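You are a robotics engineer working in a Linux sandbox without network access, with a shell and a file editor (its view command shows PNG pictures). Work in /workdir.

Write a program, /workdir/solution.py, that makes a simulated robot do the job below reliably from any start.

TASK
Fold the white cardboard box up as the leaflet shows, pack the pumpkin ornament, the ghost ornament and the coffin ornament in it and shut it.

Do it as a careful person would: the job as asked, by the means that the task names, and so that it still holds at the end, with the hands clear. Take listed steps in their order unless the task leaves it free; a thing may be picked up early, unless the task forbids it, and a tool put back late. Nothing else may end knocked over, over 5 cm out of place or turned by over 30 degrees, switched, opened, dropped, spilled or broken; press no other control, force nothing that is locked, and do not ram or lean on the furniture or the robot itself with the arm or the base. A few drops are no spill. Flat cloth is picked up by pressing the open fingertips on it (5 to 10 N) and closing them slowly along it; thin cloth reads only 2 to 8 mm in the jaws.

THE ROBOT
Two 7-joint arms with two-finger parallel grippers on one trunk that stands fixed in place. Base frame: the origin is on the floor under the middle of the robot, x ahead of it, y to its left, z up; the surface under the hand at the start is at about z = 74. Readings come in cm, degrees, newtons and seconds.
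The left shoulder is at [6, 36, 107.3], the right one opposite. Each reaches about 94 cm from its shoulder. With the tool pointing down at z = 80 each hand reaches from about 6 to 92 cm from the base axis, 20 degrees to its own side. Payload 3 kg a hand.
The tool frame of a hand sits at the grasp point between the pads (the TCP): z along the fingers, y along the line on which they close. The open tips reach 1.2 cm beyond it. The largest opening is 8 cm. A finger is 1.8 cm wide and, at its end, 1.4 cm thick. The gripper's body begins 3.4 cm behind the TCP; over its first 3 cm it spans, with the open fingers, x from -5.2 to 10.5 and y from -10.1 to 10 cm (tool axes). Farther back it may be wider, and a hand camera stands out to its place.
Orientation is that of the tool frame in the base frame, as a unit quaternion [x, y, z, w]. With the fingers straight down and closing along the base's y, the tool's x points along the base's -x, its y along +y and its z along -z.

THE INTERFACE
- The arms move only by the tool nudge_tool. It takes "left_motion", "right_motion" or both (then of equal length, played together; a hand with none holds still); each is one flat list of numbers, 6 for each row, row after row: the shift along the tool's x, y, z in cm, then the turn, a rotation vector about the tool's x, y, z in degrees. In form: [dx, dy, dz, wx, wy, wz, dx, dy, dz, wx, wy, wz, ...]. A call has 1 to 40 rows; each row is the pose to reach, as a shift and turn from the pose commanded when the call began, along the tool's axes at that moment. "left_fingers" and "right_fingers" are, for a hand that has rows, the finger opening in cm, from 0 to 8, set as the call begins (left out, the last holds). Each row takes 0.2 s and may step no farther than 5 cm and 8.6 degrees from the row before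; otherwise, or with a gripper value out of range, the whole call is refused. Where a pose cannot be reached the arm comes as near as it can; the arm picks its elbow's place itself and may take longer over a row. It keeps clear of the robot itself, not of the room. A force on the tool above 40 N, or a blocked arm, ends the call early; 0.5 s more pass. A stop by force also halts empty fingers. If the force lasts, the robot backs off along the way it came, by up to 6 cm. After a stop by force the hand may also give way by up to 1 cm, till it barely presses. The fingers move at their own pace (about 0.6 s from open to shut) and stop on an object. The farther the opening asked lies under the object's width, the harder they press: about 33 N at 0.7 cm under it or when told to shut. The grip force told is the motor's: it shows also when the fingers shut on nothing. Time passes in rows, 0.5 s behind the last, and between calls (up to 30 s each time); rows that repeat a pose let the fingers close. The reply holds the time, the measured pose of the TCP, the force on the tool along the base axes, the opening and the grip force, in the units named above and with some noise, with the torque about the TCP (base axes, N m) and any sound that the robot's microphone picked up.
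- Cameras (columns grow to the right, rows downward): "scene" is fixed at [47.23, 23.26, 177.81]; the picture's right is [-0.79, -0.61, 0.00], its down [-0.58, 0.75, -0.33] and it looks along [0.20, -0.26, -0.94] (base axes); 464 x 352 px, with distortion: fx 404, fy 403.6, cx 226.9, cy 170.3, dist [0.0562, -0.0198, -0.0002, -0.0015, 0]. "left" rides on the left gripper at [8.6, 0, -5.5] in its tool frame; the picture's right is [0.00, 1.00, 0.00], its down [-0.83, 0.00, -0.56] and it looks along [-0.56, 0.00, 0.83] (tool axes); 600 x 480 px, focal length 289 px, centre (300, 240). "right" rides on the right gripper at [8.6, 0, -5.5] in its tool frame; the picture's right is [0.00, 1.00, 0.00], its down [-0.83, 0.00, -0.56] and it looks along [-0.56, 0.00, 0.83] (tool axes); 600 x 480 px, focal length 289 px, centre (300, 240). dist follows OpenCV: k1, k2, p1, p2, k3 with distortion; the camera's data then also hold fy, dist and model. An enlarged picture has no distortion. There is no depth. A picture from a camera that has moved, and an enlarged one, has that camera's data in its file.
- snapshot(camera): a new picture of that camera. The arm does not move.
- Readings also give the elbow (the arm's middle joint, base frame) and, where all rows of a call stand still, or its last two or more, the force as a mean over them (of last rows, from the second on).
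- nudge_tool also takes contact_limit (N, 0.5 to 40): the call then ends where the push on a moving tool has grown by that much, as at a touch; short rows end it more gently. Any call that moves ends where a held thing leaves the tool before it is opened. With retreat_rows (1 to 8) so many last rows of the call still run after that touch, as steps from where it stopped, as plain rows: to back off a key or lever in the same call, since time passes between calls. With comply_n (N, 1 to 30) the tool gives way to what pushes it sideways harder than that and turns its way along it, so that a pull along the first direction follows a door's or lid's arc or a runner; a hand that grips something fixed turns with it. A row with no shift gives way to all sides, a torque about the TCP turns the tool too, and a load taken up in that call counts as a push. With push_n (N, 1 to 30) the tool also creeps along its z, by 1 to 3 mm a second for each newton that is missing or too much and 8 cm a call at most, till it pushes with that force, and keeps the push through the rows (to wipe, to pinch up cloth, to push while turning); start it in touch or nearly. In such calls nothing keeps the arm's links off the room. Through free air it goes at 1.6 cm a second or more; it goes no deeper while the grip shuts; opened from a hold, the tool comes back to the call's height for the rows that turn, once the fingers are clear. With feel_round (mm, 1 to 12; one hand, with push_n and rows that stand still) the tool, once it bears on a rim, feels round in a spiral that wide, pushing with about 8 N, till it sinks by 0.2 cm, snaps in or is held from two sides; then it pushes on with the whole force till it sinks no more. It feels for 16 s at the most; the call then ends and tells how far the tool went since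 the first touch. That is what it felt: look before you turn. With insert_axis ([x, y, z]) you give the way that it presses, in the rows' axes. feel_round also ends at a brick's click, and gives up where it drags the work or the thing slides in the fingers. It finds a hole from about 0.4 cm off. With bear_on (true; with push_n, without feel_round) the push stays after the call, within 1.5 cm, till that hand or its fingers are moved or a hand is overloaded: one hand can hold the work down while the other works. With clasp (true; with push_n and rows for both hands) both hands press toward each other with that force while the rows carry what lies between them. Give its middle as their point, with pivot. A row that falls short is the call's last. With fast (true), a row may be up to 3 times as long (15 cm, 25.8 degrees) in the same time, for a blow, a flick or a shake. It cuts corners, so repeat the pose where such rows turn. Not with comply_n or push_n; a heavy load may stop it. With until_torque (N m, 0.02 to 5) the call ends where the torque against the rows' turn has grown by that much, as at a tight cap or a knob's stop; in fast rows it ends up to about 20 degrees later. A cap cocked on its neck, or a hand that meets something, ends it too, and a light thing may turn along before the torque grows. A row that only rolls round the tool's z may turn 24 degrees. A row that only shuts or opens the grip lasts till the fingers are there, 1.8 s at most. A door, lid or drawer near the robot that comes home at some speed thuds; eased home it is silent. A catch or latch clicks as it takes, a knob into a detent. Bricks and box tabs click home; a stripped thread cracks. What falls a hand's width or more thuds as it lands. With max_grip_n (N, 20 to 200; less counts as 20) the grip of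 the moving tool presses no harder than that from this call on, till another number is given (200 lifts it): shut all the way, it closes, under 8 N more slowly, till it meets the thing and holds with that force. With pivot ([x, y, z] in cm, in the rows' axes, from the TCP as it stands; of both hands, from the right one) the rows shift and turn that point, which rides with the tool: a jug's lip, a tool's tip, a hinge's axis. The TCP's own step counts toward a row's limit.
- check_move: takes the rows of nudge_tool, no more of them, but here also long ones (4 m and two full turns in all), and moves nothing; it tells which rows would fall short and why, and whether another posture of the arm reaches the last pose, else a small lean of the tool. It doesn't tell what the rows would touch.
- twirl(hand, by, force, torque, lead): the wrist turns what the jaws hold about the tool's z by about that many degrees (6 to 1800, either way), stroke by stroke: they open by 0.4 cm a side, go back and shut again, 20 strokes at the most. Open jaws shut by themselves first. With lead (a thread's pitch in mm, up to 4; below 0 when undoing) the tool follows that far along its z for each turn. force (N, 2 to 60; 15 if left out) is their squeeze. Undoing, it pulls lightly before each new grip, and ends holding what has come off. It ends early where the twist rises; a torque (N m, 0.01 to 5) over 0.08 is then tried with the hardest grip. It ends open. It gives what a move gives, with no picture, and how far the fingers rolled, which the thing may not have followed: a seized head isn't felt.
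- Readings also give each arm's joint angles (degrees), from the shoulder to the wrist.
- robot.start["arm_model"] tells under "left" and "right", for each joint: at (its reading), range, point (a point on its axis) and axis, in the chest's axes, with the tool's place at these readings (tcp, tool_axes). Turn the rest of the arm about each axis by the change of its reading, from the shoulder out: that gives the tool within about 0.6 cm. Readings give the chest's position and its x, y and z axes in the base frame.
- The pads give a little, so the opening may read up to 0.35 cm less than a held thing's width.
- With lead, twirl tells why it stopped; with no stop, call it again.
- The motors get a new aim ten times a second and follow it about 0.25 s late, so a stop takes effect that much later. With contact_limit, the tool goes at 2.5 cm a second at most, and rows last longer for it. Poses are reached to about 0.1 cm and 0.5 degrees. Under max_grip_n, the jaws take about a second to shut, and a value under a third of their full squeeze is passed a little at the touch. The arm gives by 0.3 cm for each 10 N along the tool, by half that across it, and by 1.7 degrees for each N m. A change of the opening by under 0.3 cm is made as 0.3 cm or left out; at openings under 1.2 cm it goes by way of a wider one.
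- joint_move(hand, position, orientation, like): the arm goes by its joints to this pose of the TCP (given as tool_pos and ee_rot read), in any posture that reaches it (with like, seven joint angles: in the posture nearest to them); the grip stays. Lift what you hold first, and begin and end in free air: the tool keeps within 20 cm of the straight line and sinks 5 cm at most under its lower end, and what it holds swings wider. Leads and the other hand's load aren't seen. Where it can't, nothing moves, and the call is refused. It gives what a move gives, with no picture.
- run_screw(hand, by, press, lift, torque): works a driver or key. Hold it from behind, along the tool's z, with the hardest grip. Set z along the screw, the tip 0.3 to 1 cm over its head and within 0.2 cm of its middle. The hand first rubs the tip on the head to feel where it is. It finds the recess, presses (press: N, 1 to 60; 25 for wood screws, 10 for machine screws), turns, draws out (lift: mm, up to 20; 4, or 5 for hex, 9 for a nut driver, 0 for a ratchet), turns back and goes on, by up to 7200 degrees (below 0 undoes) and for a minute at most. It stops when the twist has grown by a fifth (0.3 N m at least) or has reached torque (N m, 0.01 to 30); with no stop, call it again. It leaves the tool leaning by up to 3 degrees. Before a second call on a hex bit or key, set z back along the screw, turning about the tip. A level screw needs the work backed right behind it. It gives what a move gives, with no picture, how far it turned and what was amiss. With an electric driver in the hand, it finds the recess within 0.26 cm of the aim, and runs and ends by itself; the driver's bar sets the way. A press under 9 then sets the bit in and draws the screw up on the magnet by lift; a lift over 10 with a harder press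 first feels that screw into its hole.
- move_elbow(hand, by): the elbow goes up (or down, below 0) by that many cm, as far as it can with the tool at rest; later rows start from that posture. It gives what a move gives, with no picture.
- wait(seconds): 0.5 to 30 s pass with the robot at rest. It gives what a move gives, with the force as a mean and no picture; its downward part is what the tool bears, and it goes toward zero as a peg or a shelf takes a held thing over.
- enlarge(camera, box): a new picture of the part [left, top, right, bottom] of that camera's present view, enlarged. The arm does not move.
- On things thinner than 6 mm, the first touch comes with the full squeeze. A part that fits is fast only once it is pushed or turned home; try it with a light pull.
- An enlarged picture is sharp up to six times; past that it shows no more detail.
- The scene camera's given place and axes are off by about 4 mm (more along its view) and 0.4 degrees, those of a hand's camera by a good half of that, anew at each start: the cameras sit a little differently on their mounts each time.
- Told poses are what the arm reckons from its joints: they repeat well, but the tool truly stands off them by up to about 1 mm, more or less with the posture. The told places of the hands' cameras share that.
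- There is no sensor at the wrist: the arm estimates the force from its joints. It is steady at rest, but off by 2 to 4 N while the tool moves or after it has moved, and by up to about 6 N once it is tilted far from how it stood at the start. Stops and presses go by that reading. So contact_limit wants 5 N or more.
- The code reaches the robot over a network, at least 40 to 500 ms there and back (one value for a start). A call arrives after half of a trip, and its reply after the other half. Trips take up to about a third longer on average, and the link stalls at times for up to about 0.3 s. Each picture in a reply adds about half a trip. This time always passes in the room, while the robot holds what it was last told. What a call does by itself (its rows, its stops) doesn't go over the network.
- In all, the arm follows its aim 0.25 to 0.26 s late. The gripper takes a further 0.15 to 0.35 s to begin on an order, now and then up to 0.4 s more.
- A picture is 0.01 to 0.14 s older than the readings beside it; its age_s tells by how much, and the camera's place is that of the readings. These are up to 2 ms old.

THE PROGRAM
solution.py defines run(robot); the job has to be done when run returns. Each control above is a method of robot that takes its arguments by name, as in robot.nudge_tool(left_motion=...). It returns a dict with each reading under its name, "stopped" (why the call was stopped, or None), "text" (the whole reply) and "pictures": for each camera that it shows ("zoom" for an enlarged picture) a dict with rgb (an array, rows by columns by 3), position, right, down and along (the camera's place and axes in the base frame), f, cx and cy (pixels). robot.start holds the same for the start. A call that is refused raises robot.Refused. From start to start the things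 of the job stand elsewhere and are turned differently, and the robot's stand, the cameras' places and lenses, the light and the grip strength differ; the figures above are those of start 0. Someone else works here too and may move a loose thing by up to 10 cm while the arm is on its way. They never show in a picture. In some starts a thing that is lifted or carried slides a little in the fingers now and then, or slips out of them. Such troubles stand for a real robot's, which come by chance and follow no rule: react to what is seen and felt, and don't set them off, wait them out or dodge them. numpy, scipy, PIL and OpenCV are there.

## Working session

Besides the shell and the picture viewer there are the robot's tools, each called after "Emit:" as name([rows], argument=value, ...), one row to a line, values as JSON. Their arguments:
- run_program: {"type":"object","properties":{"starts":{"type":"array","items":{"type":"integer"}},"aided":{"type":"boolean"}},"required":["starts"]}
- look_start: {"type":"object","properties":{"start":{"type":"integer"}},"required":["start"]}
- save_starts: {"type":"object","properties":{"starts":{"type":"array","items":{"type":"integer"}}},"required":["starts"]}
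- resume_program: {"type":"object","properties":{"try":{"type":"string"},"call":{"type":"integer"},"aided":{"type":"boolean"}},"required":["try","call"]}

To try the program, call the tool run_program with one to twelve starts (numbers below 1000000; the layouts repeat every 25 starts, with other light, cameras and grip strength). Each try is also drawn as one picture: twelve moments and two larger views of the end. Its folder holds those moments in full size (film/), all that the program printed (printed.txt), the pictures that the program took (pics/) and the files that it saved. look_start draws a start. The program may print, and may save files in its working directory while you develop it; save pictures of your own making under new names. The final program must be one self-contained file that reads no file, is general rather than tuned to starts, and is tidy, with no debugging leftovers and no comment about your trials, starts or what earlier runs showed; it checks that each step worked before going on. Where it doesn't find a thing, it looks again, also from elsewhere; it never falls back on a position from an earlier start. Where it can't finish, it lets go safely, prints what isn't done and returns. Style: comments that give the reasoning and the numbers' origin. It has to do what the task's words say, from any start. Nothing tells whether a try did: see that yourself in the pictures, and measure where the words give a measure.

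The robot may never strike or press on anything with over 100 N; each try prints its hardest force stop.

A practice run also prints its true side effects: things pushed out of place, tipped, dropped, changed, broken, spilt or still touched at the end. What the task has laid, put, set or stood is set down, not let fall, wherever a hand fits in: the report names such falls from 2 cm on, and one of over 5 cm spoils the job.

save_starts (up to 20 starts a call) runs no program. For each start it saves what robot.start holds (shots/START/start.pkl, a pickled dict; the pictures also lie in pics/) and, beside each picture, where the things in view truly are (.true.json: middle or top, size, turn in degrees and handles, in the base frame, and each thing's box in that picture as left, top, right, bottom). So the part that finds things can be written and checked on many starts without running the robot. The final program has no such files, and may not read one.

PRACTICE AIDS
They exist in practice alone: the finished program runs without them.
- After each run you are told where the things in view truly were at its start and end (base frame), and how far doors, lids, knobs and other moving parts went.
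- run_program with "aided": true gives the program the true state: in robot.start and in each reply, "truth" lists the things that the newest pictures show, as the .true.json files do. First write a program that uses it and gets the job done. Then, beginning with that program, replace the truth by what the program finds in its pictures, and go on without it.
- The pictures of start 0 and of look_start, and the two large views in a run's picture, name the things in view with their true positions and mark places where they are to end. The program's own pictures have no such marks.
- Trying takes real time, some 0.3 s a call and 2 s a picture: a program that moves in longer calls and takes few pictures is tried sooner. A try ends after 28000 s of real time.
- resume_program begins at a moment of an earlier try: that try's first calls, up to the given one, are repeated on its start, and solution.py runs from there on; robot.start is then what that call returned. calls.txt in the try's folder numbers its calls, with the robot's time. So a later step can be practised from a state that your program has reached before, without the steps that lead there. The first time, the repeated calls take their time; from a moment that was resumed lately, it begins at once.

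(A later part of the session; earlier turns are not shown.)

```bash
cd /workdir && head -c 29000 src/e_job.py
```

```text
# -------------------------------------------------------------------- the job

# A crease keeps about 0.62 of a bend that is held for some seconds, so a panel that is to stay
# upright has to be bent to 150 degrees or more. It then springs back to rest; under least it is redone.
Bend = namedtuple("Bend", "angle seconds rest least")
SIDE_BEND = Bend(151, 7, 83, 72)  # the ears' roots meet the floor, so a side goes no further
EAR_BEND = Bend(160, 3, 90, 80)
WING_BEND = Bend(168, 5, 94, 85)
# The lid has no catch. Bent no further than this, the flap springs against the inner wall
# hard enough to hold the lid shut.
FLAP_BEND = Bend(112, 3, 62, 48)

WALL_X = 61      # of the base's middle: here the left arm reaches the far side's edge,
WING_X = 63.5    # and here the near wing's edge is still over the table
FRONT_ROOM = 22.5  # mat needed from the base's middle: to get under the inner wall,
FLAP_ROOM = 37     # to get under the flap,
LID_STATION = 33   # and how far out a hand must be to rise while the other holds the lid
# (u, v) of each ornament in the box and whether the fingers close along v there. The fingers are
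# 2.5 cm thick at the walls' top, so the last one goes in crosswise.
SLOTS = {"ghost": (3.2, 2.3, True), "coffin": (-3.2, 2.3, True), "pumpkin": (-1.0, -3.0, False)}
GRIP_HEIGHT = 0.75  # fingertips above an ornament's underside, so that in the box the palm clears the walls


class Job(Lookout):

    # ---- holding and moving the box

    def hold_down(self, hand, v, lean):
        """Pin the card to the table; 28 N holds it against the 10 N it takes to lift an edge."""
        pose = resting(leaning(lean, self.outward(hand)), self.box.at(0, v, CARD))
        self.fly(hand, pose.up(1.2), fingers=0)
        self.press(hand, pose, 28)

    def palm_over(self, hand, distance, lean):
        """Hover with the palm across both side walls. Gives the pose in which it lies on them."""
        axes = leaning(lean, self.outward(hand), camera_on_top=False)
        pose = part_at(axes, [2, 0, PALM], self.box.origin + self.outward(hand) * distance + UP * HEIGHT)
        self.station(hand, axes, fingers=0)
        self.fly(hand, pose.up(1.5))
        return pose

    def shift_box(self, x, y):
        """Take the box by a wall and set it down at (x, y), with the lid straight to one side."""
        box = self.box
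        swing = wrapped(90 - 90 * box.lid_side - box.yaw)
        if np.hypot(x - box.x, y - box.y) < 1.2 and abs(swing) < 3:
            return
        if box.locked:
            hand, grip = box.front, Pose(box.at(0, -7.83, 3.9), tool_axes(-UP, -box.u))
            self.station(hand, grip.axes)
        else:  # by a side wall, abreast of the blank's middle
            place = box.at(-SIDE if self.angle(side_name(-1)) > SIDE_BEND.least else SIDE, 5, 3.7)
            hand, grip = "left", Pose(place, toward_shoulder("left", place, box.v))
        self.fly(hand, grip.up(3.5), fingers=4)
        self.move(hand, grip, step=1)
        self.work(hand, fingers=0, hold=4)

        # While the box turns, its ends are kept inside the free strip.
        stages = [box.moved(box.x + (x - box.x) * share, box.y + (y - box.y) * share, box.yaw + swing * share)
                  for share in np.linspace(0, 1, 9)]
        spans = [np.concatenate(list(stage.corners().values()))[:, 1] for stage in stages]
        bounds = np.r_[self.strip, spans[0], spans[-1]]
        way = []
        for stage, span in zip(stages, spans):
            aside = max(0, bounds.min() - span.min()) - max(0, span.max() - bounds.max())
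            way.append(grip.turned(box.origin, UP, stage.yaw - box.yaw)
                       .shifted(stage.origin - box.origin + [0, aside, 0.25]))
        self.move(hand, *way, way[-1].up(-0.25), step=1.2, swing=4, hold=1)
        self.work(hand, fingers=3.5, hold=3)
        self.move(hand, self.aim[hand].up(5))
        self.box = stages[-1]
        self.look(hand, out=9)

    def make_room(self, x, y, front_room, lid_room):
        """Shift the box as near to (x, y) as leaves that much of the free strip on each side of its middle."""
        right, left = (front_room, lid_room)[::self.box.lid_side]
        # Where the strip is too narrow, the left is the side to give: the mat ends before the shirts begin.
        y = max(min(y, self.strip[1] - left), self.strip[0] + right)
        for _ in range(2):  # a second time only if the wall slid in the fingers
            self.shift_box(x, y)

    # ---- bending a panel

    def lift_edge(self, hand, axes, crease, flat, length, lag=0.33, height=CLEAR):
        """Lift a flat panel, which no finger gets under, by the friction on its cut edge.

        crease is a point on the table under the crease and flat the way the panel lies from it.
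        The backs of the shut fingers push on the edge with about 10 N and rise along its arc.
        """
        lead = (tip_corners(axes) @ -flat).max() - resting(axes, np.zeros(3)).place @ flat

        def at(out, up):  # the leading finger's back that far out, the tips that far up
            return resting(axes, crease + flat * (out + lead) + UP * up)

        # The edge is under 3 mm high, so the height is taken by touch from the card itself.
        top = at(length - 1.5 - lead, CARD)
        self.fly(hand, top.up(1), fingers=0, height=height)
        level = self.feel(hand, top.up(0.15), 0.9) - top.place[2] + 0.06
        self.move(hand, top.up(0.6), at(length + 0.8, CARD + 0.6), step=1)
        self.move(hand, at(length + 0.8, level), step=0.3, hold=2)
        level -= self.lag(hand)[2]
        self.move(hand, at(length + 0.6, level), step=0.2)
        bite = 0.45
        for _ in range(4):
            self.move(hand, at(length - bite, level), step=0.22, hold=1)
            missing = lag - self.lag(hand) @ flat
            if missing < 0.05:
                break
            bite += min(0.45, 1.6 * missing)
        # Past 45 degrees the edge slides off the finger; the panel then stays at about 15.
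        self.move(hand, *(at((length - bite - min(0.15, angle / 100)) * cosd(angle),
                             level + (length - 0.3) * sind(angle)) for angle in steps(0, 45, 14 / length)), hold=1)
        self.move(hand, at(length + 2, length * sind(45)), step=0.6)

    def bend_inward(self, hand, name, axes, crease, flat, length, bend, height=CLEAR):
        """Lift a side or a wing, then get under it and bend it far past upright."""
        if self.angle(name) < 10:
            self.lift_edge(hand, axes, crease, flat, length, height=height)
        radius = length - 1.1

        def at(out, up):  # the shut fingers' leading back that far out from the crease
            return resting(axes, crease + flat * (out + THICK) + UP * up)

        def pushing(angle):  # up to upright the panel's edge slides on the finger, then the tip on the panel
            if angle <= 90:
                return at(length * cosd(angle) + CARD / 2 * sind(angle), max(0.3, length * sind(angle) - 0.95))
            return at(radius * cosd(angle) + CARD / 2 * sind(angle), radius * sind(angle) + CARD / 2 * (1 - cosd(angle)))

        if self.angle(name) >= 10:
            self.fly(hand, at(length + 2, 3), fingers=0, height=height)
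        self.move(hand, at(length + 1, 0.3), pushing(10), step=1)
        self.move(hand, *map(pushing, steps(10, bend.angle, 5)), hold=2)
        self.wait(bend.seconds)
        self.move(hand, *map(pushing, steps(bend.angle, 70, 9)), at(length * cosd(70) + 0.5, length + 1), hold=1)
        self.box = self.box.folded({name: bend.rest})

    def expect(self, creases, least):
        low = [name for name in creases if self.angle(name) < least]
        if low:
            raise Trouble(f"the {' and the '.join(low)} did not stay bent")

    # ---- leaflet step 2: the sides

    def side_plan(self):
        """Which side to raise next, and which hand holds: the first way that both arms reach."""
        for su in (-1, 1):
            if self.angle(side_name(su)) >= SIDE_BEND.least:
                continue
            for holder, lifter in (HANDS[::-1], HANDS):
                toward = self.outward(holder)
                # Both poses are taken 2 cm too far out, to have some reach to spare.
                hold = resting(leaning(45, toward), self.box.origin + toward * 11.8 + [2, 0, 0])
                lift = resting(leaning(30, -toward), self.box.at(su * 16, 0, 0) + toward * 6.5 + [2, 0, 0])
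                if all(self.reaches(hand, [pose.at_least(CLEAR), pose])
                       for hand, pose in ((holder, hold), (lifter, lift))):
                    return su, holder, lifter
        raise Trouble("no side is in reach")

    def raise_side(self):
        su, holder, lifter = self.side_plan()
        end = 1 if holder == self.box.back else -1
        self.hold_down(holder, 11.8 * end, 45)
        self.look_down(lifter)
        # The push comes as near to the holding hand as the side's length allows, or the blank would turn.
        self.bend_inward(lifter, side_name(su), leaning(30, self.outward(lifter)),
                         self.box.at(su * SIDE, 6.5 * end, 0), self.box.u * su, WALL, SIDE_BEND)
        self.release(holder)
        self.look_down(lifter, side_name(su), u=7 * su - 7)  # so that the wall is not seen edge-on
        self.park(holder)
        self.park(lifter)
        self.expect([side_name(su)], SIDE_BEND.least)

    def raise_sides(self):
        """The first where the blank lies; it then serves as a handle to bring the other in reach."""
        def standing():
            return sum(self.angle(side_name(su)) >= SIDE_BEND.least for su in (1, -1))

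        if not standing():
            self.raise_side()
        self.make_room(WALL_X, max(self.box.y, 10), FRONT_ROOM, FLAP_END + 1)  # y for the left arm's sake
        if standing() < 2:
            self.park("left")
            self.raise_side()

    # ---- leaflet step 3: the ears

    def fold_ear(self, hand, su, sv):
        box = self.box
        axes = leaning(30, box.v * sv)
        corners = tip_corners(axes)
        middle = corners.mean(0) * [1, 1, 0] + UP * corners[:, 2].min()

        def pushing(angle, up=2.6):  # 4.2 cm out on the ear, at half its height
            along = box.v * sv * cosd(angle) - box.u * su * sind(angle)
            outside = box.u * su * cosd(angle) + box.v * sv * sind(angle)
            gap = CARD / 2 + ((corners - middle) @ -outside).max()
            return Pose(box.at(su * 7.95, sv * EAR, up) + along * 4.2 + outside * gap - middle, axes)

        self.fly(hand, pushing(-15, 7), fingers=0, height=TABLE + 10)
        self.move(hand, pushing(-15), step=1.5)
        self.move(hand, *map(pushing, steps(-15, EAR_BEND.angle, 8)), hold=1)
        self.wait(EAR_BEND.seconds)
        self.move(hand, *map(pushing, steps(EAR_BEND.angle, 70, 14)), pushing(70, 7), hold=1)
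        self.box = box.folded({ear_name(su, sv): EAR_BEND.rest})

    def fold_ears(self, sv):
        """Both ears at one end, while the other hand's palm keeps the sides from tipping."""
        worker, holder = (self.box.back, self.box.front)[::sv]
        ears = [ear_name(su, sv) for su in (1, -1)]
        self.press(holder, self.palm_over(holder, 5.5, 25), 20)
        self.look(worker)
        for su in (1, -1):
            if self.angle(ear_name(su, sv)) < EAR_BEND.least:
                self.fold_ear(worker, su, sv)
        self.release(holder)
        self.station(holder)
        self.look(worker, *ears)
        self.expect(ears, EAR_BEND.least)

    # ---- leaflet steps 4 to 6: the front wall

    def jaws(self, inward, up, tilt, opening):
        """Fingers that close along v and point tilt degrees into the box.

        The inner finger's tip is inward from the front wall's crease and up from the table.
        """
        box = self.box
        axes = tool_axes(box.v * sind(tilt) - UP * cosd(tilt), -box.u)
        closing = box.v * cosd(tilt) + UP * sind(tilt)
        return Pose(box.at(0, inward - END, up) - closing * opening / 2 - axes[:, 2] * TIP, axes)

    def square_sides(self):
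        """Draw the sides upright by the front ears and hold them so, or the front wall would wedge."""
        box = self.box
        palm = self.palm_over(box.back, 6.5, 30)
        on_ears = Pose(box.at(0, -EAR, 4.45 + TIP), leaning(0, -box.v, camera_on_top=False))
        self.station(box.front, on_ears.axes, fingers=8)
        self.fly(box.front, on_ears.up(1.1))
        self.move(box.front, on_ears.up(0.2), step=0.2, hold=1)
        self.work(box.front, on_ears, fingers=6.2, hold=5)
        self.press(box.back, palm, 24)
        self.move(box.front, on_ears.up(3), step=1)
        self.box = box.folded({side_name(1): 90, side_name(-1): 90})

    def raise_front_wall(self):
        """Stand the wall up and start the bend at its top; it falls back to about 50 degrees."""
        box, hand = self.box, self.box.front
        if box.corners()["inner wall"][:, 2].max() < TABLE + 0.9:
            axes = self.jaws(0, 0, -6, 0).axes
            self.station(hand, axes)
            self.lift_edge(hand, axes, box.at(0, -END - WALL, 0), -box.v, INNER_END - END - WALL, lag=0.27)

        def tip(inward, up, lean=25):
            return part_at(leaning(lean, -box.v), [HALF_WIDE, 0, TIP], box.at(0, inward - END, up))

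        self.move(hand, tip(-12, 7, 0).shifted(-box.v * 2), fingers=0)
        self.move(hand, tip(-11.3, 4, 0), tip(-11.3, 1, 0), step=1.5)
        self.move(hand, tip(-11.2, 0.25, 0), step=0.3)
        # Under the free edge, then on an arc of 6.4 cm round the wall's crease, just above its top.
        self.move(hand, tip(-10.1, 0.35, 3), tip(-9.9, 1.2, 12), tip(-9.3, 2.4, 22), tip(-8, 3.4), tip(-6.3, 4.3),
                  tip(-4.6, 4.8), tip(-3.2, 5.7), tip(-1.6, 6.35), tip(0, 6.5), tip(0.7, 6.5),
                  step=0.5, swing=4, hold=1)
        self.wait(3)
        self.move(hand, tip(1.2, 7.6), tip(2.6, 7.3), tip(3.6, 6.2), step=0.5, hold=6)
        self.move(hand, tip(1, 8), tip(-3, 9), tip(-7, 10), step=1.2, hold=1)

    def roll_front_wall(self):
        """The outer finger stands the wall up while the inner one folds the inner wall down over the ears."""
        box, hand = self.box, self.box.front

        def at(*place):  # 5 cm off the middle, so the fingers take in an ear and one of the tabs
            return self.jaws(*place).shifted(box.u * -5)

        self.move(hand, at(-7.5, 9, 5, 4.6), at(-6.5, 7.4, 5, 4.6), fingers=4.6)
        self.move(hand, at(-2.3, 7.4, 15, 4.6), at(-0.2, 6.9, 30, 4.6), at(1.6, 6.6, 36, 4.6), at(3.6, 6.4, 36, 4.6),
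                  step=0.5, swing=3, hold=1)
        self.move(hand, at(3.1, 6.2, 36, 4.6), at(3.3, 5.52, 32, 4.6), step=0.5, swing=3, hold=1)
        for place in ((3.26, 4.4, 26, 4.2), (3, 3.6, 20, 3.6), (2.63, 3, 15, 3), (2.8, 1.3, 3, 3), (1.9, 1.25, 0, 2.1)):
            self.work(hand, at(*place), fingers=place[3], step=0.35, swing=3, hold=2)
        self.release(box.back)  # the sides must be free to give for the last of the fold

    def seat_tabs(self):
        """With the fingers astride the double wall: squeeze its tabs over their slots and press them in."""
        box, hand = self.box, self.box.front

        def astride(up):
            return self.jaws(1.7, up, 0, 2.1).shifted(box.u * -5)

        # The tabs scrape over the floor. Told to shut, the fingers stop at that drag with little
        # force, so they are asked in step by step till the wall has its finished 0.95 cm.
        self.work(hand, astride(1.25), step=0.4)
        for _ in range(5):
            width = self.opening(hand)
            self.work(hand, fingers=width - 0.7 if width > 1.9 else 0, hold=4)
            if self.opening(hand) < 1.15:
                break
        self.work(hand, fingers=2.1, hold=3)
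        self.move(box.back, self.aim[box.back].shifted(self.aim[box.back].axes[:, 2] * -8))
        self.move(hand, astride(7), step=1.2)
        self.station(box.back, out=LID_STATION)
        self.box = box.folded(TRAY)
        self.look(hand, "front wall", out=11)
        if not self.box.locked:
            raise Trouble("the front wall sprang open")
        top = resting(leaning(0, -box.v), self.box.at(0, -7.7, HEIGHT + 0.25), 7)  # a fingertip over each tab
        self.fly(hand, top.up(1.2), fingers=7)
        self.press(hand, top, 30)
        self.release(hand)

    def lock_front_wall(self):
        """Each of the two tabs clicks as it goes home."""
        box = self.box
        if not box.locked:
            self.square_sides()
            self.look(box.front)
            self.raise_front_wall()
            self.roll_front_wall()
        elif self.clicks < 2:
            above = self.jaws(2.1, 7, 0, 3).shifted(box.u * -5)
            self.station(box.front, above.axes, fingers=3)
            self.fly(box.front, above)
        if self.clicks < 2:
            self.seat_tabs()
        if self.clicks < 2:
            raise Trouble("the inner wall's tabs did not click home")

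    # ---- leaflet step 8: the flap and the wings

    def fold_flap(self):
        box, hand = self.box, self.box.back
        crease = box.at(-4.2, END + WALL + LID, 0)  # off the middle, to pass the other hand's camera
        length = FLAP_END - END - WALL - LID

        def tip(out, up, lean):
            return part_at(leaning(lean, box.v), [HALF_WIDE, 0, TIP], crease + box.v * out + UP * up)

        def pushing(angle):
            return against(leaning(42, box.v), crease + UP * CARD / 2, box.v, angle, 3.1)

        if self.angle("flap") < 10:
            axes = tool_axes(box.v * sind(6) - UP * cosd(6), -box.u)
            self.station(hand, axes, out=LID_STATION)
            self.lift_edge(hand, axes, crease, box.v, length)
            self.move(hand, self.aim[hand].up(2).shifted(box.v * 2), step=1.5)
        self.move(hand, tip(7, 4, 0), tip(5, 1, 0), fingers=0, step=1.5)
        self.move(hand, tip(4.8, 0.25, 0), step=0.3)
        self.move(hand, tip(3.9, 0.35, 3), tip(3.4, 1.3, 15), tip(2.3, 2.3, 30), step=0.4, swing=4)
        self.move(hand, *map(pushing, steps(50, FLAP_BEND.angle, 5)), swing=4, hold=2)
        self.wait(FLAP_BEND.seconds)
        self.move(hand, *map(pushing, steps(FLAP_BEND.angle, 50, 9)), pushing(50).up(4).shifted(box.v), hold=1)
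        self.box = box.folded({"flap": FLAP_BEND.rest})

    def fold_wing(self, su):
        # The hands are too close here for this one to rise, so it comes and goes low, by the flap.
        box, hand = self.box, self.box.back
        axes = leaning(32, box.v)  # which also keeps the two wrists apart
        gate = Pose(box.at(su * 11, 31, 6.5), axes)
        self.move(hand, gate)
        self.raise_elbow(hand)
        self.move(hand, Pose(box.at(su * 12, 23, 6.5), axes))
        self.bend_inward(hand, wing_name(su), axes, box.at(su * WING, 23, 0), box.u * su, WING_WIDTH, WING_BEND,
                         height=gate.place[2])
        self.move(hand, self.aim[hand].at_least(gate.place[2]), gate)

    def fold_lid_panels(self):
        """These are bent while the lid still lies on the table, which alone can back their creases."""
        # The arms have most room with the lid before the robot's middle.
        self.make_room(WING_X, -20 * self.box.lid_side, END + 5, FLAP_ROOM)
        back, front = self.box.back, self.box.front
        self.station(back, out=LID_STATION)
        self.station(front, leaning(38, -self.box.v))
        self.hold_down(front, 17.5, 38)
        self.look(back, out=LID_STATION)
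        wings = [wing_name(su) for su in (1, -1)]
        for su in (1, -1):
            if self.angle(wing_name(su)) < WING_BEND.least:
                self.fold_wing(su)
        self.look(back, *wings, out=LID_STATION)
        self.expect(wings, WING_BEND.least)  # now, since a bent flap would be in the leaning hand's way
        if self.angle("flap") < FLAP_BEND.least:
            self.fold_flap()
        self.look(back, "flap", out=LID_STATION)
        self.release(front)
        self.station(front)
        self.expect(["flap"], FLAP_BEND.least)

    # ---- packing

    def bring_in_reach(self):
        """Upright, the right hand reaches 80 cm from its shoulder, and the slots lie up to 3.5 cm off the middle."""
        shoulder = SHOULDER["right"]
        if np.linalg.norm((self.box.origin - shoulder)[:2]) > 76.5:
            # The bent flap ends at v = 30.2, and a finger beside an ornament stands 2 cm over the board's edge.
            y = self.strip[0] + (33 if self.box.lid_side < 0 else FRONT_ROOM)
            x = shoulder[0] + np.sqrt(75.5 ** 2 - (y - shoulder[1]) ** 2)
            self.shift_box(np.clip(x, WALL_X - 2, WING_X), y)
        self.station("left", leaning(33, self.outward("left")), out=LID_STATION)

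    def take(self, name, middle, head):
        """Grip the ornament across its width. Gives the pose at which it rests on what it lay on."""
        ornament = ORNAMENTS[name]
        axes = toward_shoulder("right", middle, head)
        low = part_at(axes, [0, 0, TIP], (middle + head * ornament.grip) * [1, 1, 0] + UP * TABLE)
        self.move("right", low.up(5), fingers=ornament.width + 1.4)
        self.move("right", low.up(2.4), step=1)
        grip = low.up(self.feel("right", low.up(1.25), 1.7) - low.place[2] + GRIP_HEIGHT)
        self.move("right", grip, step=0.5)
        self.work("right", fingers=0, hold=6, max_grip_n=25)
        if abs(self.opening("right") - ornament.width) > 0.8:
            raise Trouble(f"the fingers did not get the {name}")
        return grip

    def set_down(self, name, pose):
        """By touch, since the ornament may have slid in the fingers."""
        self.move("right", pose.up(1.2), step=1)
        self.feel("right", pose.up(0.6), 1.2)
        self.move("right", Pose(self.pose("right").place, pose.axes), step=0.3)
        self.move("right", fingers=ORNAMENTS[name].width + 0.7, hold=4, max_grip_n=200)
        self.move("right", pose.up(6), step=1.2)

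    def pack(self, name):
        self.bring_in_reach()
        middle, head = self.find_ornament(name)
        grip = self.take(name, middle, head)
        u, v, along_v = SLOTS[name]
        height = TABLE + HEIGHT + 0.8 + GRIP_HEIGHT + TIP  # no higher than the walls need
        try:
            self.look("left", out=14)
            self.station("left", out=LID_STATION)
            slot = self.box.at(u, v, CARD + GRIP_HEIGHT)
            axes = toward_shoulder("right", slot, self.box.u if along_v else self.box.v)
            end = part_at(axes, [(middle - grip.place) @ grip.axes[:, 0], 0, TIP], slot)
            self.move("right", grip.at_least(height), step=1.2)
            self.move("right", end.at_least(height), step=2.5, swing=6)
        except Dropped:
            raise
        except Trouble:
            self.move("right", grip.at_least(height), step=2.5)
            self.set_down(name, grip)
            raise
        self.set_down(name, end)
        found = self.inspect(name, slot + UP, axes[:, 0])
        if not found or np.linalg.norm((found[0] - slot)[:2]) > 1.3:
            raise Trouble(f"the {name} does not lie in its place")

    # ---- leaflet steps 7 and 9: the back wall and the lid

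    def raise_lid(self):
        """By the near wing, far enough that it stays 20 degrees up and a finger gets under it."""
        box, hand = self.box, self.box.back
        grip = Pose(box.at(-WING, 21.5, 3.9), leaning(46, box.v))  # palm clear of the wing and of the flap

        def swung(angle):
            return grip.turned(box.at(0, END, CARD / 2), np.cross(box.v, UP), angle)

        self.fly(hand, grip.up(5), fingers=2.4)
        self.move(hand, grip, step=1)
        self.work(hand, fingers=0, hold=4)
        self.move(hand, *map(swung, steps(0, 66, 4)), hold=10)
        self.move(hand, *map(swung, steps(66, 31, 6)), hold=1)
        self.work(hand, fingers=2.4, hold=3)
        self.move(hand, self.aim[hand].up(6))

    def swing_lid_over(self):
        """Push the back wall upright and the lid past it, ending with a press on the crease between them."""
        box, hand = self.box, self.box.back

        def pushing(wall, lid, radius, lean):
            crease = box.at(0, END + WALL * cosd(wall), CARD / 2 + WALL * sind(wall))
            return against(leaning(lean, box.v, camera_on_top=False), crease, box.v, wall + lid, radius)

        # Angles of the back wall and the lid, the finger's place on the lid and its lean. The wall's
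        # crease is the weaker, so it is upright before the wings come down between the sides.
        keys = np.array([(18, 0, 13.6, 42), (45, 3, 13.6, 42), (79, 9, 13, 42), (90, 20, 12, 40),
                         (90, 40, 6, 35), (90, 50, 3, 30), (90, 58, 1.5, 28)])
        start = pushing(*keys[0])
        self.station(hand, start.axes, fingers=0, out=LID_STATION)
        self.move(hand, start.shifted(box.v * 5), start, step=1.5)
        for a, b in zip(keys, keys[1:]):
            size = max(abs((b - a)[:2].sum()) / 4, abs(b[2] - a[2]) / 0.8)
            self.move(hand, *(pushing(*a + (b - a) * share) for share in steps(0, 1, 1 / size)))
        crease = part_at(leaning(28, box.v, camera_on_top=False), [0.55, 0, TIP], box.at(0, 8.22, 5.17))
        self.press(hand, crease, 20, touching=True)

    def tuck_flap(self):
        """One finger brings the lid down while the other bends the flap in to pass the wall's top."""
        box, hand = self.box, self.box.front

        def ray(angle):
            return np.array([cosd(angle), sind(angle)])

        def cupping(lid):  # the upper finger 2 cm before the flap's crease, the lower 2 cm down the flap
            hinge, flap = np.array([2 * END + 0.3, HEIGHT]), lid + 103
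            upper = hinge + (LID - 2) * ray(lid) + CARD / 2 * ray(lid - 90)
            span = upper - (hinge + LID * ray(lid) + 2 * ray(flap) + CARD / 2 * ray(flap - 90))
            return *upper, np.degrees(np.arctan2(span[1], span[0])), np.linalg.norm(span)

        start = self.jaws(*cupping(153))
        away = start.up(4).shifted(box.v * -9)
        self.move(hand, self.aim[hand].up(1).shifted(box.v * -6), Pose(away.place, self.aim[hand].axes))
        self.move(hand, away, start.shifted(start.axes[:, 2] * -3), fingers=cupping(153)[3])
        self.move(hand, start, step=0.4, hold=1)
        self.move(hand, *(self.jaws(*cupping(lid)) for lid in steps(153, 167, 1)), hold=1)
        inward, up, tilt, _ = cupping(167)
        self.work(hand, self.jaws(inward, up, tilt - 8, 5.5), fingers=5.5, step=0.5, hold=2)

    def press_lid_home(self):
        hand = self.box.front
        self.move(hand, self.jaws(3.3, 5.6, 15, 5.5), step=0.3, swing=2, hold=1)
        self.move(hand, self.jaws(3.3, HEIGHT - 0.2, 15, 5.5), step=0.2, hold=10)

    def lid_angle(self):
        """180 when the lid lies level on the box."""
        return self.angle("back wall") + self.angle("lid")

    def shut(self):
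        back, front = self.box.back, self.box.front
        self.station(back, out=LID_STATION)
        if self.lid_angle() < 150:
            # Leaning this far, the front hand holds the box and stays out of the lid's way.
            on_wall = resting(leaning(55, -self.box.v), self.box.at(0, -EAR, HEIGHT + 0.05), 5)
            self.station(front, on_wall.axes, fingers=5)
            self.fly(front, on_wall.up(1.2))
            self.press(front, on_wall, 16)
            self.look(back, out=LID_STATION)
            if self.angle("back wall") < 18:
                self.raise_lid()
                self.look(back, "back wall", out=LID_STATION)
                self.expect(["back wall"], 15)
            self.swing_lid_over()
            self.release(front)
            self.tuck_flap()
        else:  # the flap is in already and only the last push is lacking
            above = self.jaws(3.3, 10, 15, 5.5)
            self.station(front, above.axes, fingers=5.5)
            self.fly(front, above)
        self.press_lid_home()
        for hand in (back, front):
            self.release(hand)
            self.station(hand)
        self.wait(5)  # a lid that isn't held by its flap opens within this time
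        self.box = self.box.folded({"back wall": 88, "lid": 92, "flap": 87})
        self.look(front, "lid", out=26)
        if self.lid_angle() < 175:
            raise Trouble("the lid did not stay shut")

    # ---- when something goes wrong

    def let_go(self):
        """Open a little, back away along the fingers, and then each hand to its own side."""
        for stage in ("open", "back", "aside"):
            for hand, side in zip(HANDS, (1, -1)):
                here = self.pose(hand)
                try:
                    if stage == "open":
                        self.move(hand, here, fingers=min(8, self.opening(hand) + 1), step=0.5, hold=3,
                                  max_grip_n=200)
                    elif here.place[2] < CLEAR:
                        shift = here.axes[:, 2] * -4 if stage == "back" else np.array([0, 8 * side, 6])
                        self.move(han
```

```bash
cd /workdir && tail -c +29001 src/e_job.py; cat dev.py; cat build.py
```

```text
d, here.shifted(shift), step=1)
                except Trouble:
                    pass  # a hand that is stopped here still gets its next stage


def run(robot):
    job = Job(robot)
    # What is to be done, the step that does it, and the creases that it may leave at any angle.
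    plan = [
        ("find the blank", lambda: job.strip or job.find_box(), ()),
        ("raise the sides", job.raise_sides, [side_name(su) for su in (1, -1)]),
        ("fold the back ears", lambda: job.fold_ears(1), [ear_name(su, 1) for su in (1, -1)]),
        ("fold the front ears", lambda: job.fold_ears(-1), [ear_name(su, -1) for su in (1, -1)]),
        ("lock the front wall", job.lock_front_wall, ["front wall", "wall top", "inner wall"]),
        ("fold the flap and the wings", job.fold_lid_panels, ["flap", wing_name(1), wing_name(-1)]),
        *((f"pack the {name}", lambda name=name: job.pack(name), ()) for name in SLOTS),
        ("shut the lid", job.shut, ["back wall", "lid", "flap"]),
        ("take the hands away", lambda: [job.park(hand) for hand in HANDS], ()),
    ]
    for number, (what, step, creases) in enumerate(plan):
        for attempt in range(4):
            try:
                if attempt:
                    job.find_box(creases)
                step()
                break
            except (Trouble, robot.Refused) as trouble:
                print(f"Trying to {what}: {trouble}")
                job.let_go()
        else:
            print("Not done:", "; ".join(entry[0] for entry in plan[number:]))
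            return
    print("The box is folded, packed and shut.")


# ======================= development tail =======================
import builtins, json, pickle, time, traceback
np.set_printoptions(precision=2, suppress=True, linewidth=200)
def print(*a):
    with open('log.txt', 'a') as f: builtins.print(*a, file=f)
TRACE = [0]; NAMES = set(Job.__dict__) | set(Lookout.__dict__)
class Spy:
    def __init__(s, robot): s.r = robot; s.start = robot.start; s.Refused = robot.Refused; s.n = N0; s.t = robot.start['t']; s.T = {}; s.note(robot.start)
    def note(s, r):
        s.t = r.get('t', s.t); t = r.get('truth') or []
        if isinstance(t, dict): t = t.get('things', [])
        s.now = {x['name'].replace('white cardboard box ', '').replace('white cardboard box', 'box'): x for x in t}; s.T.update(s.now)
    def __getattr__(s, k):
        def call(**kw):
            r = getattr(s.r, k)(**kw); s.n += 1; s.note(r)
            if 'left_joint angles' in r and k in ('nudge_tool', 'move_elbow'):
                with open('q.jsonl', 'a') as o: o.write(json.dumps([s.n, [f.name for f in traceback.extract_stack() if f.name in NAMES][:3], *(np.array(r[h + x]).tolist() for x in ('_joint angles', '_force', '_tool_pos') for h in HANDS)]) + '\n')
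            for l in r['text'].split('\n'):
                if l.startswith('heard') or 'out of reach' in l or (k == 'check_move' and 'every row' not in r['text']): print(f'  [{s.n}] {l[:170]}')
            if TRACE[0] and k == 'nudge_tool':
                c = changes(JOB, .7); h = [h for h in HANDS if h + '_motion' in kw][0]
                if c or h + '_fingers' in kw: print(f'    [{s.n}]', c, f'{h[0]} w{r[h + "_grip_width"]} g{r[h + "_grasp_force"]:.0f} z{r[h + "_tool_pos"][2] - 74:.2f} F{r[h + "_force"][1]:.0f},{r[h + "_force"][2]:.0f}')
            if r.get('stopped'): print(f'  [{s.n}] STOP', r['stopped'][:150])
            return r
        return call
def short(n): return ''.join(w[0] for w in n.split()).upper() if ' ' in n else n
def true_angles(job, T):
    far, near = ('right', 'left') if job.box.lid_side > 0 else ('left', 'right'); out = {}
    for n in PANELS:
        k = n.replace('far', far).replace('near', near).replace('wing', 'lid wing').replace('flap', 'lid flap')
        if k in T and 'now' in T[k]: out[n] = T[k]['now']
    return out
def nm(n): return {'far wing': 'fw', 'near wing': 'nw'}.get(n, short(n))
LAST = {}
def changes(job, lim=1.9):
    if not job.box: return ''
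    out = []; b = job.robot.T.get('box')
    if b:
        d = np.round([b['centre'][0] - job.box.x, b['centre'][1] - job.box.y], 1)
        if np.abs(d).max() > .15 and (lim > 1 or np.abs(d - LAST.get('off', 0)).max() > .11): LAST['off'] = d; out.append(f'off{d}')
    for n, a in true_angles(job, job.robot.now).items():
        if abs(a - LAST.get(n, 0)) > lim: LAST[n] = a; out.append(f'{nm(n)}={a:.0f}')
    return ' '.join(out)
_fit, _init, _pic, _match = locate, Job.__init__, Job.picture, match_ornament
FIT = {}
def locate(*a, **k):
    r = _fit(*a, **k); FIT['share'] = r[1]; FIT['box'] = r[0]; return r
def match_ornament(name, plan):
    r = _match(name, plan); t = JOB.robot.T.get(name + ' ornament')
    print(f'  [{JOB.robot.n}] {name} s{r[0]:.2f} {r[1][:2]} {np.degrees(np.arctan2(r[2][1], r[2][0])) - 90:.0f}', *([t['centre'], t['yaw'], t['tilt']] if t else [])); return r
def init(s, robot):
    global JOB; JOB = s; _init(s, robot)
    if STATE:
        s.aim = {h: Pose(np.array(p), np.array(R)) for h, (p, R) in STATE['aim'].items()}; s.box = Box(*STATE['box'])
        s.mounts = {k: np.array(v) for k, v in STATE['mounts'].items()}; s.strip = tuple(STATE['strip']); s.clicks = STATE.get('clicks', 0); s.tint = np.array(STATE.get('tint', [1.08, 1, .92]))
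def picture(s, cam):
    p = _pic(s, cam); p.n = s.robot.n; return p
Job.__init__, Job.picture = init, picture
_measure = Job.measure
def measure(s, pictures, creases=(), **k):
    prior = s.box; t0 = time.process_time(); mounts = [p.mount for p in pictures]; FIT.clear()
    try: _measure(s, pictures, creases, **k); err = None
    except Trouble as e: err = e
    b = s.robot.T.get('box'); A = true_angles(s, s.robot.T); got = FIT['box']
    with open('looks.pkl', 'ab') as f: pickle.dump(dict(pics=[(p.n, p.camera, p.mount, p.blockers) for p in pictures], prior=(prior.x, prior.y, prior.yaw, prior.angles), creases=list(creases), true=b and (*b['centre'][:2], b['yaw'], A)), f)
    o = f'  [{s.robot.n}] look {pictures[0].camera[0]} s{FIT["share"]:.2f} ({got.x:.1f},{got.y:.1f},{got.yaw:.0f})'
    if b: o += f' e{np.array([got.x - b["centre"][0], got.y - b["centre"][1], wrapped(got.yaw - b["yaw"])])}'
    o += ''.join(f' {nm(n)}={a:.0f}' + (f'/{A[n]:.0f}' if n in A else '') for n, a in got.angles.items() if n in creases or abs(a - A.get(n, a)) > 4)
    print(o + (f' {time.process_time() - t0:.0f}s' if time.process_time() - t0 > 4 else ''))
    if HELP and b:
        bad = err or np.hypot(got.x - b['centre'][0], got.y - b['centre'][1]) > .3 or any(abs(a - A.get(n, a)) > 8 for n, a in got.angles.items())
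        if bad: print('   ^ truth used'); s.box = Box(*b['centre'][:2], b['yaw'], {n: A.get(n, a) for n, a in got.angles.items()}); return
    if err: raise err
Job.measure = measure
SKIP = [STATE['key']] if STATE else []
def top(name):
    f = getattr(Job, name)
    def g(s, *a):
        key = f'{name}{list(a)}'
        if SKIP:
            if key != SKIP[0]: return
            SKIP.pop()
        if UNTIL and key.startswith(UNTIL): raise SystemExit
        with open('state.jsonl', 'a') as o: o.write(json.dumps(dict(key=key, n=s.robot.n, t=s.robot.t, aim={h: [p.tolist(), R.tolist()] for h, (p, R) in s.aim.items()}, box=[s.box.x, s.box.y, s.box.yaw, s.box.angles], mounts={k: v.tolist() for k, v in s.mounts.items()}, strip=list(s.strip), clicks=s.clicks, tint=s.tint.tolist()), default=float) + '\n')
        print(f'== [{s.robot.n}] {key} t{s.robot.t:.0f}' + (f' strip{np.array(s.strip)}' if name == 'raise_sides' else '')); return f(s, *a)
    setattr(Job, name, g)
for n in 'raise_sides fold_ears lock_front_wall fold_lid_panels pack shut'.split(): top(n)
def sub(name):
    f = getattr(Job, name)
    def g(s, *a, **k):
        TRACE[0] += name in TRACED
        try: r = f(s, *a, **k)
        finally: TRACE[0] -= name in TRACED
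        h = a[0] if a and isinstance(a[0], str) and a[0] in HANDS else None
        o = f' lag{s.lag(h)} F{s.reading[h + "_force"][2]:.0f}' if name == 'press' else f' z{r:.2f}' if name == 'feel' else f' w{s.opening("right")}' if name == 'take' else ''
        c = changes(s)
        if VERBOSE or c: print(f'  [{s.robot.n}] {name}{o} {c}')
        return r
    setattr(Job, name, g)
for n in 'press feel lift_edge bend_inward fold_ear square_sides raise_front_wall roll_front_wall seat_tabs fold_flap take set_down raise_lid swing_lid_over tuck_flap press_lid_home'.split():
    if hasattr(Job, n): sub(n)
_let = Job.let_go; FAILS = [0]
def let_go(s):
    print('   at', ' < '.join(f'{f.name}' for f in traceback.extract_tb(__import__('sys').exc_info()[2])[::-1] if f.name not in ('g', 'run', '<lambda>', 'call')), changes(s), {h[0]: s.pose(h).place for h in HANDS})
    FAILS[0] += 1
    if FAILS[0] > MAXFAIL: raise SystemExit
    _let(s)
Job.let_go = let_go
_run = run
def run(robot):
    spy = Spy(robot)
    try: _run(spy)
    except SystemExit: print('dev stop')
    except Exception: print(traceback.format_exc()[-900:])
    T = spy.T; o = ''
    if 'box' in T:
        A = true_angles(JOB, T); b = Box(*T['box']['centre'][:2], T['box']['yaw'])
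        o = f' box({b.x:.0f},{b.y:.0f},{b.yaw:.0f}) ' + ' '.join(f'{nm(n)}={A.get(n, -1):.0f}' for n in ('front wall', 'back wall', 'lid', 'flap', 'far wing', 'near wing'))
    print(f'end [{spy.n}] t{spy.t:.0f}' + o)
"""build.py final | build.py [try key] [HELP=1] [UNTIL=key] [MAXFAIL=n] [VERBOSE=0]"""
import sys,glob,json
src=''.join(open(f).read() for f in sorted(glob.glob('/workdir/src/*.py')))
args=[a for a in sys.argv[1:] if '=' not in a]; opt=dict(HELP=0,UNTIL=None,MAXFAIL=3,VERBOSE=1,TRACED='',STATE=None,N0=0)
for a in sys.argv[1:]:
    if '=' in a: k,v=a.split('=',1); opt[k]=int(v) if v.isdigit() else v
if args==['final']: open('/workdir/solution.py','w').write(src); sys.exit()
if args:
    d=glob.glob(f'/workdir/runs/{args[0]}*')[0]; S=[json.loads(l) for l in open(d+'/state.jsonl')]
    S=[s for s in S if s['key'].startswith(args[1]) or str(s['n'])==args[1]][0]; opt['STATE']=S; opt['N0']=S['n']
    print('resume',d.split('/')[-1],'call',S['n'],S['key'],'t',S['t'],[l.strip() for l in open(d+'/calls.txt') if l.split()[0]==str(S['n'])])
open('/workdir/solution.py','w').write(src+'\n'+''.join(f'{k} = {v!r}\n' for k,v in opt.items())+open('/workdir/dev.py').read())
```

```bash
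cd /workdir && ls runs | tail -15
```

```text
052_start122
053_start113
054_start113
055_start104
055_start106
055_start107
055_start108
055_start109
055_start110
055_start127
055_start128
055_start130
055_start138
055_start145
055_start147
```

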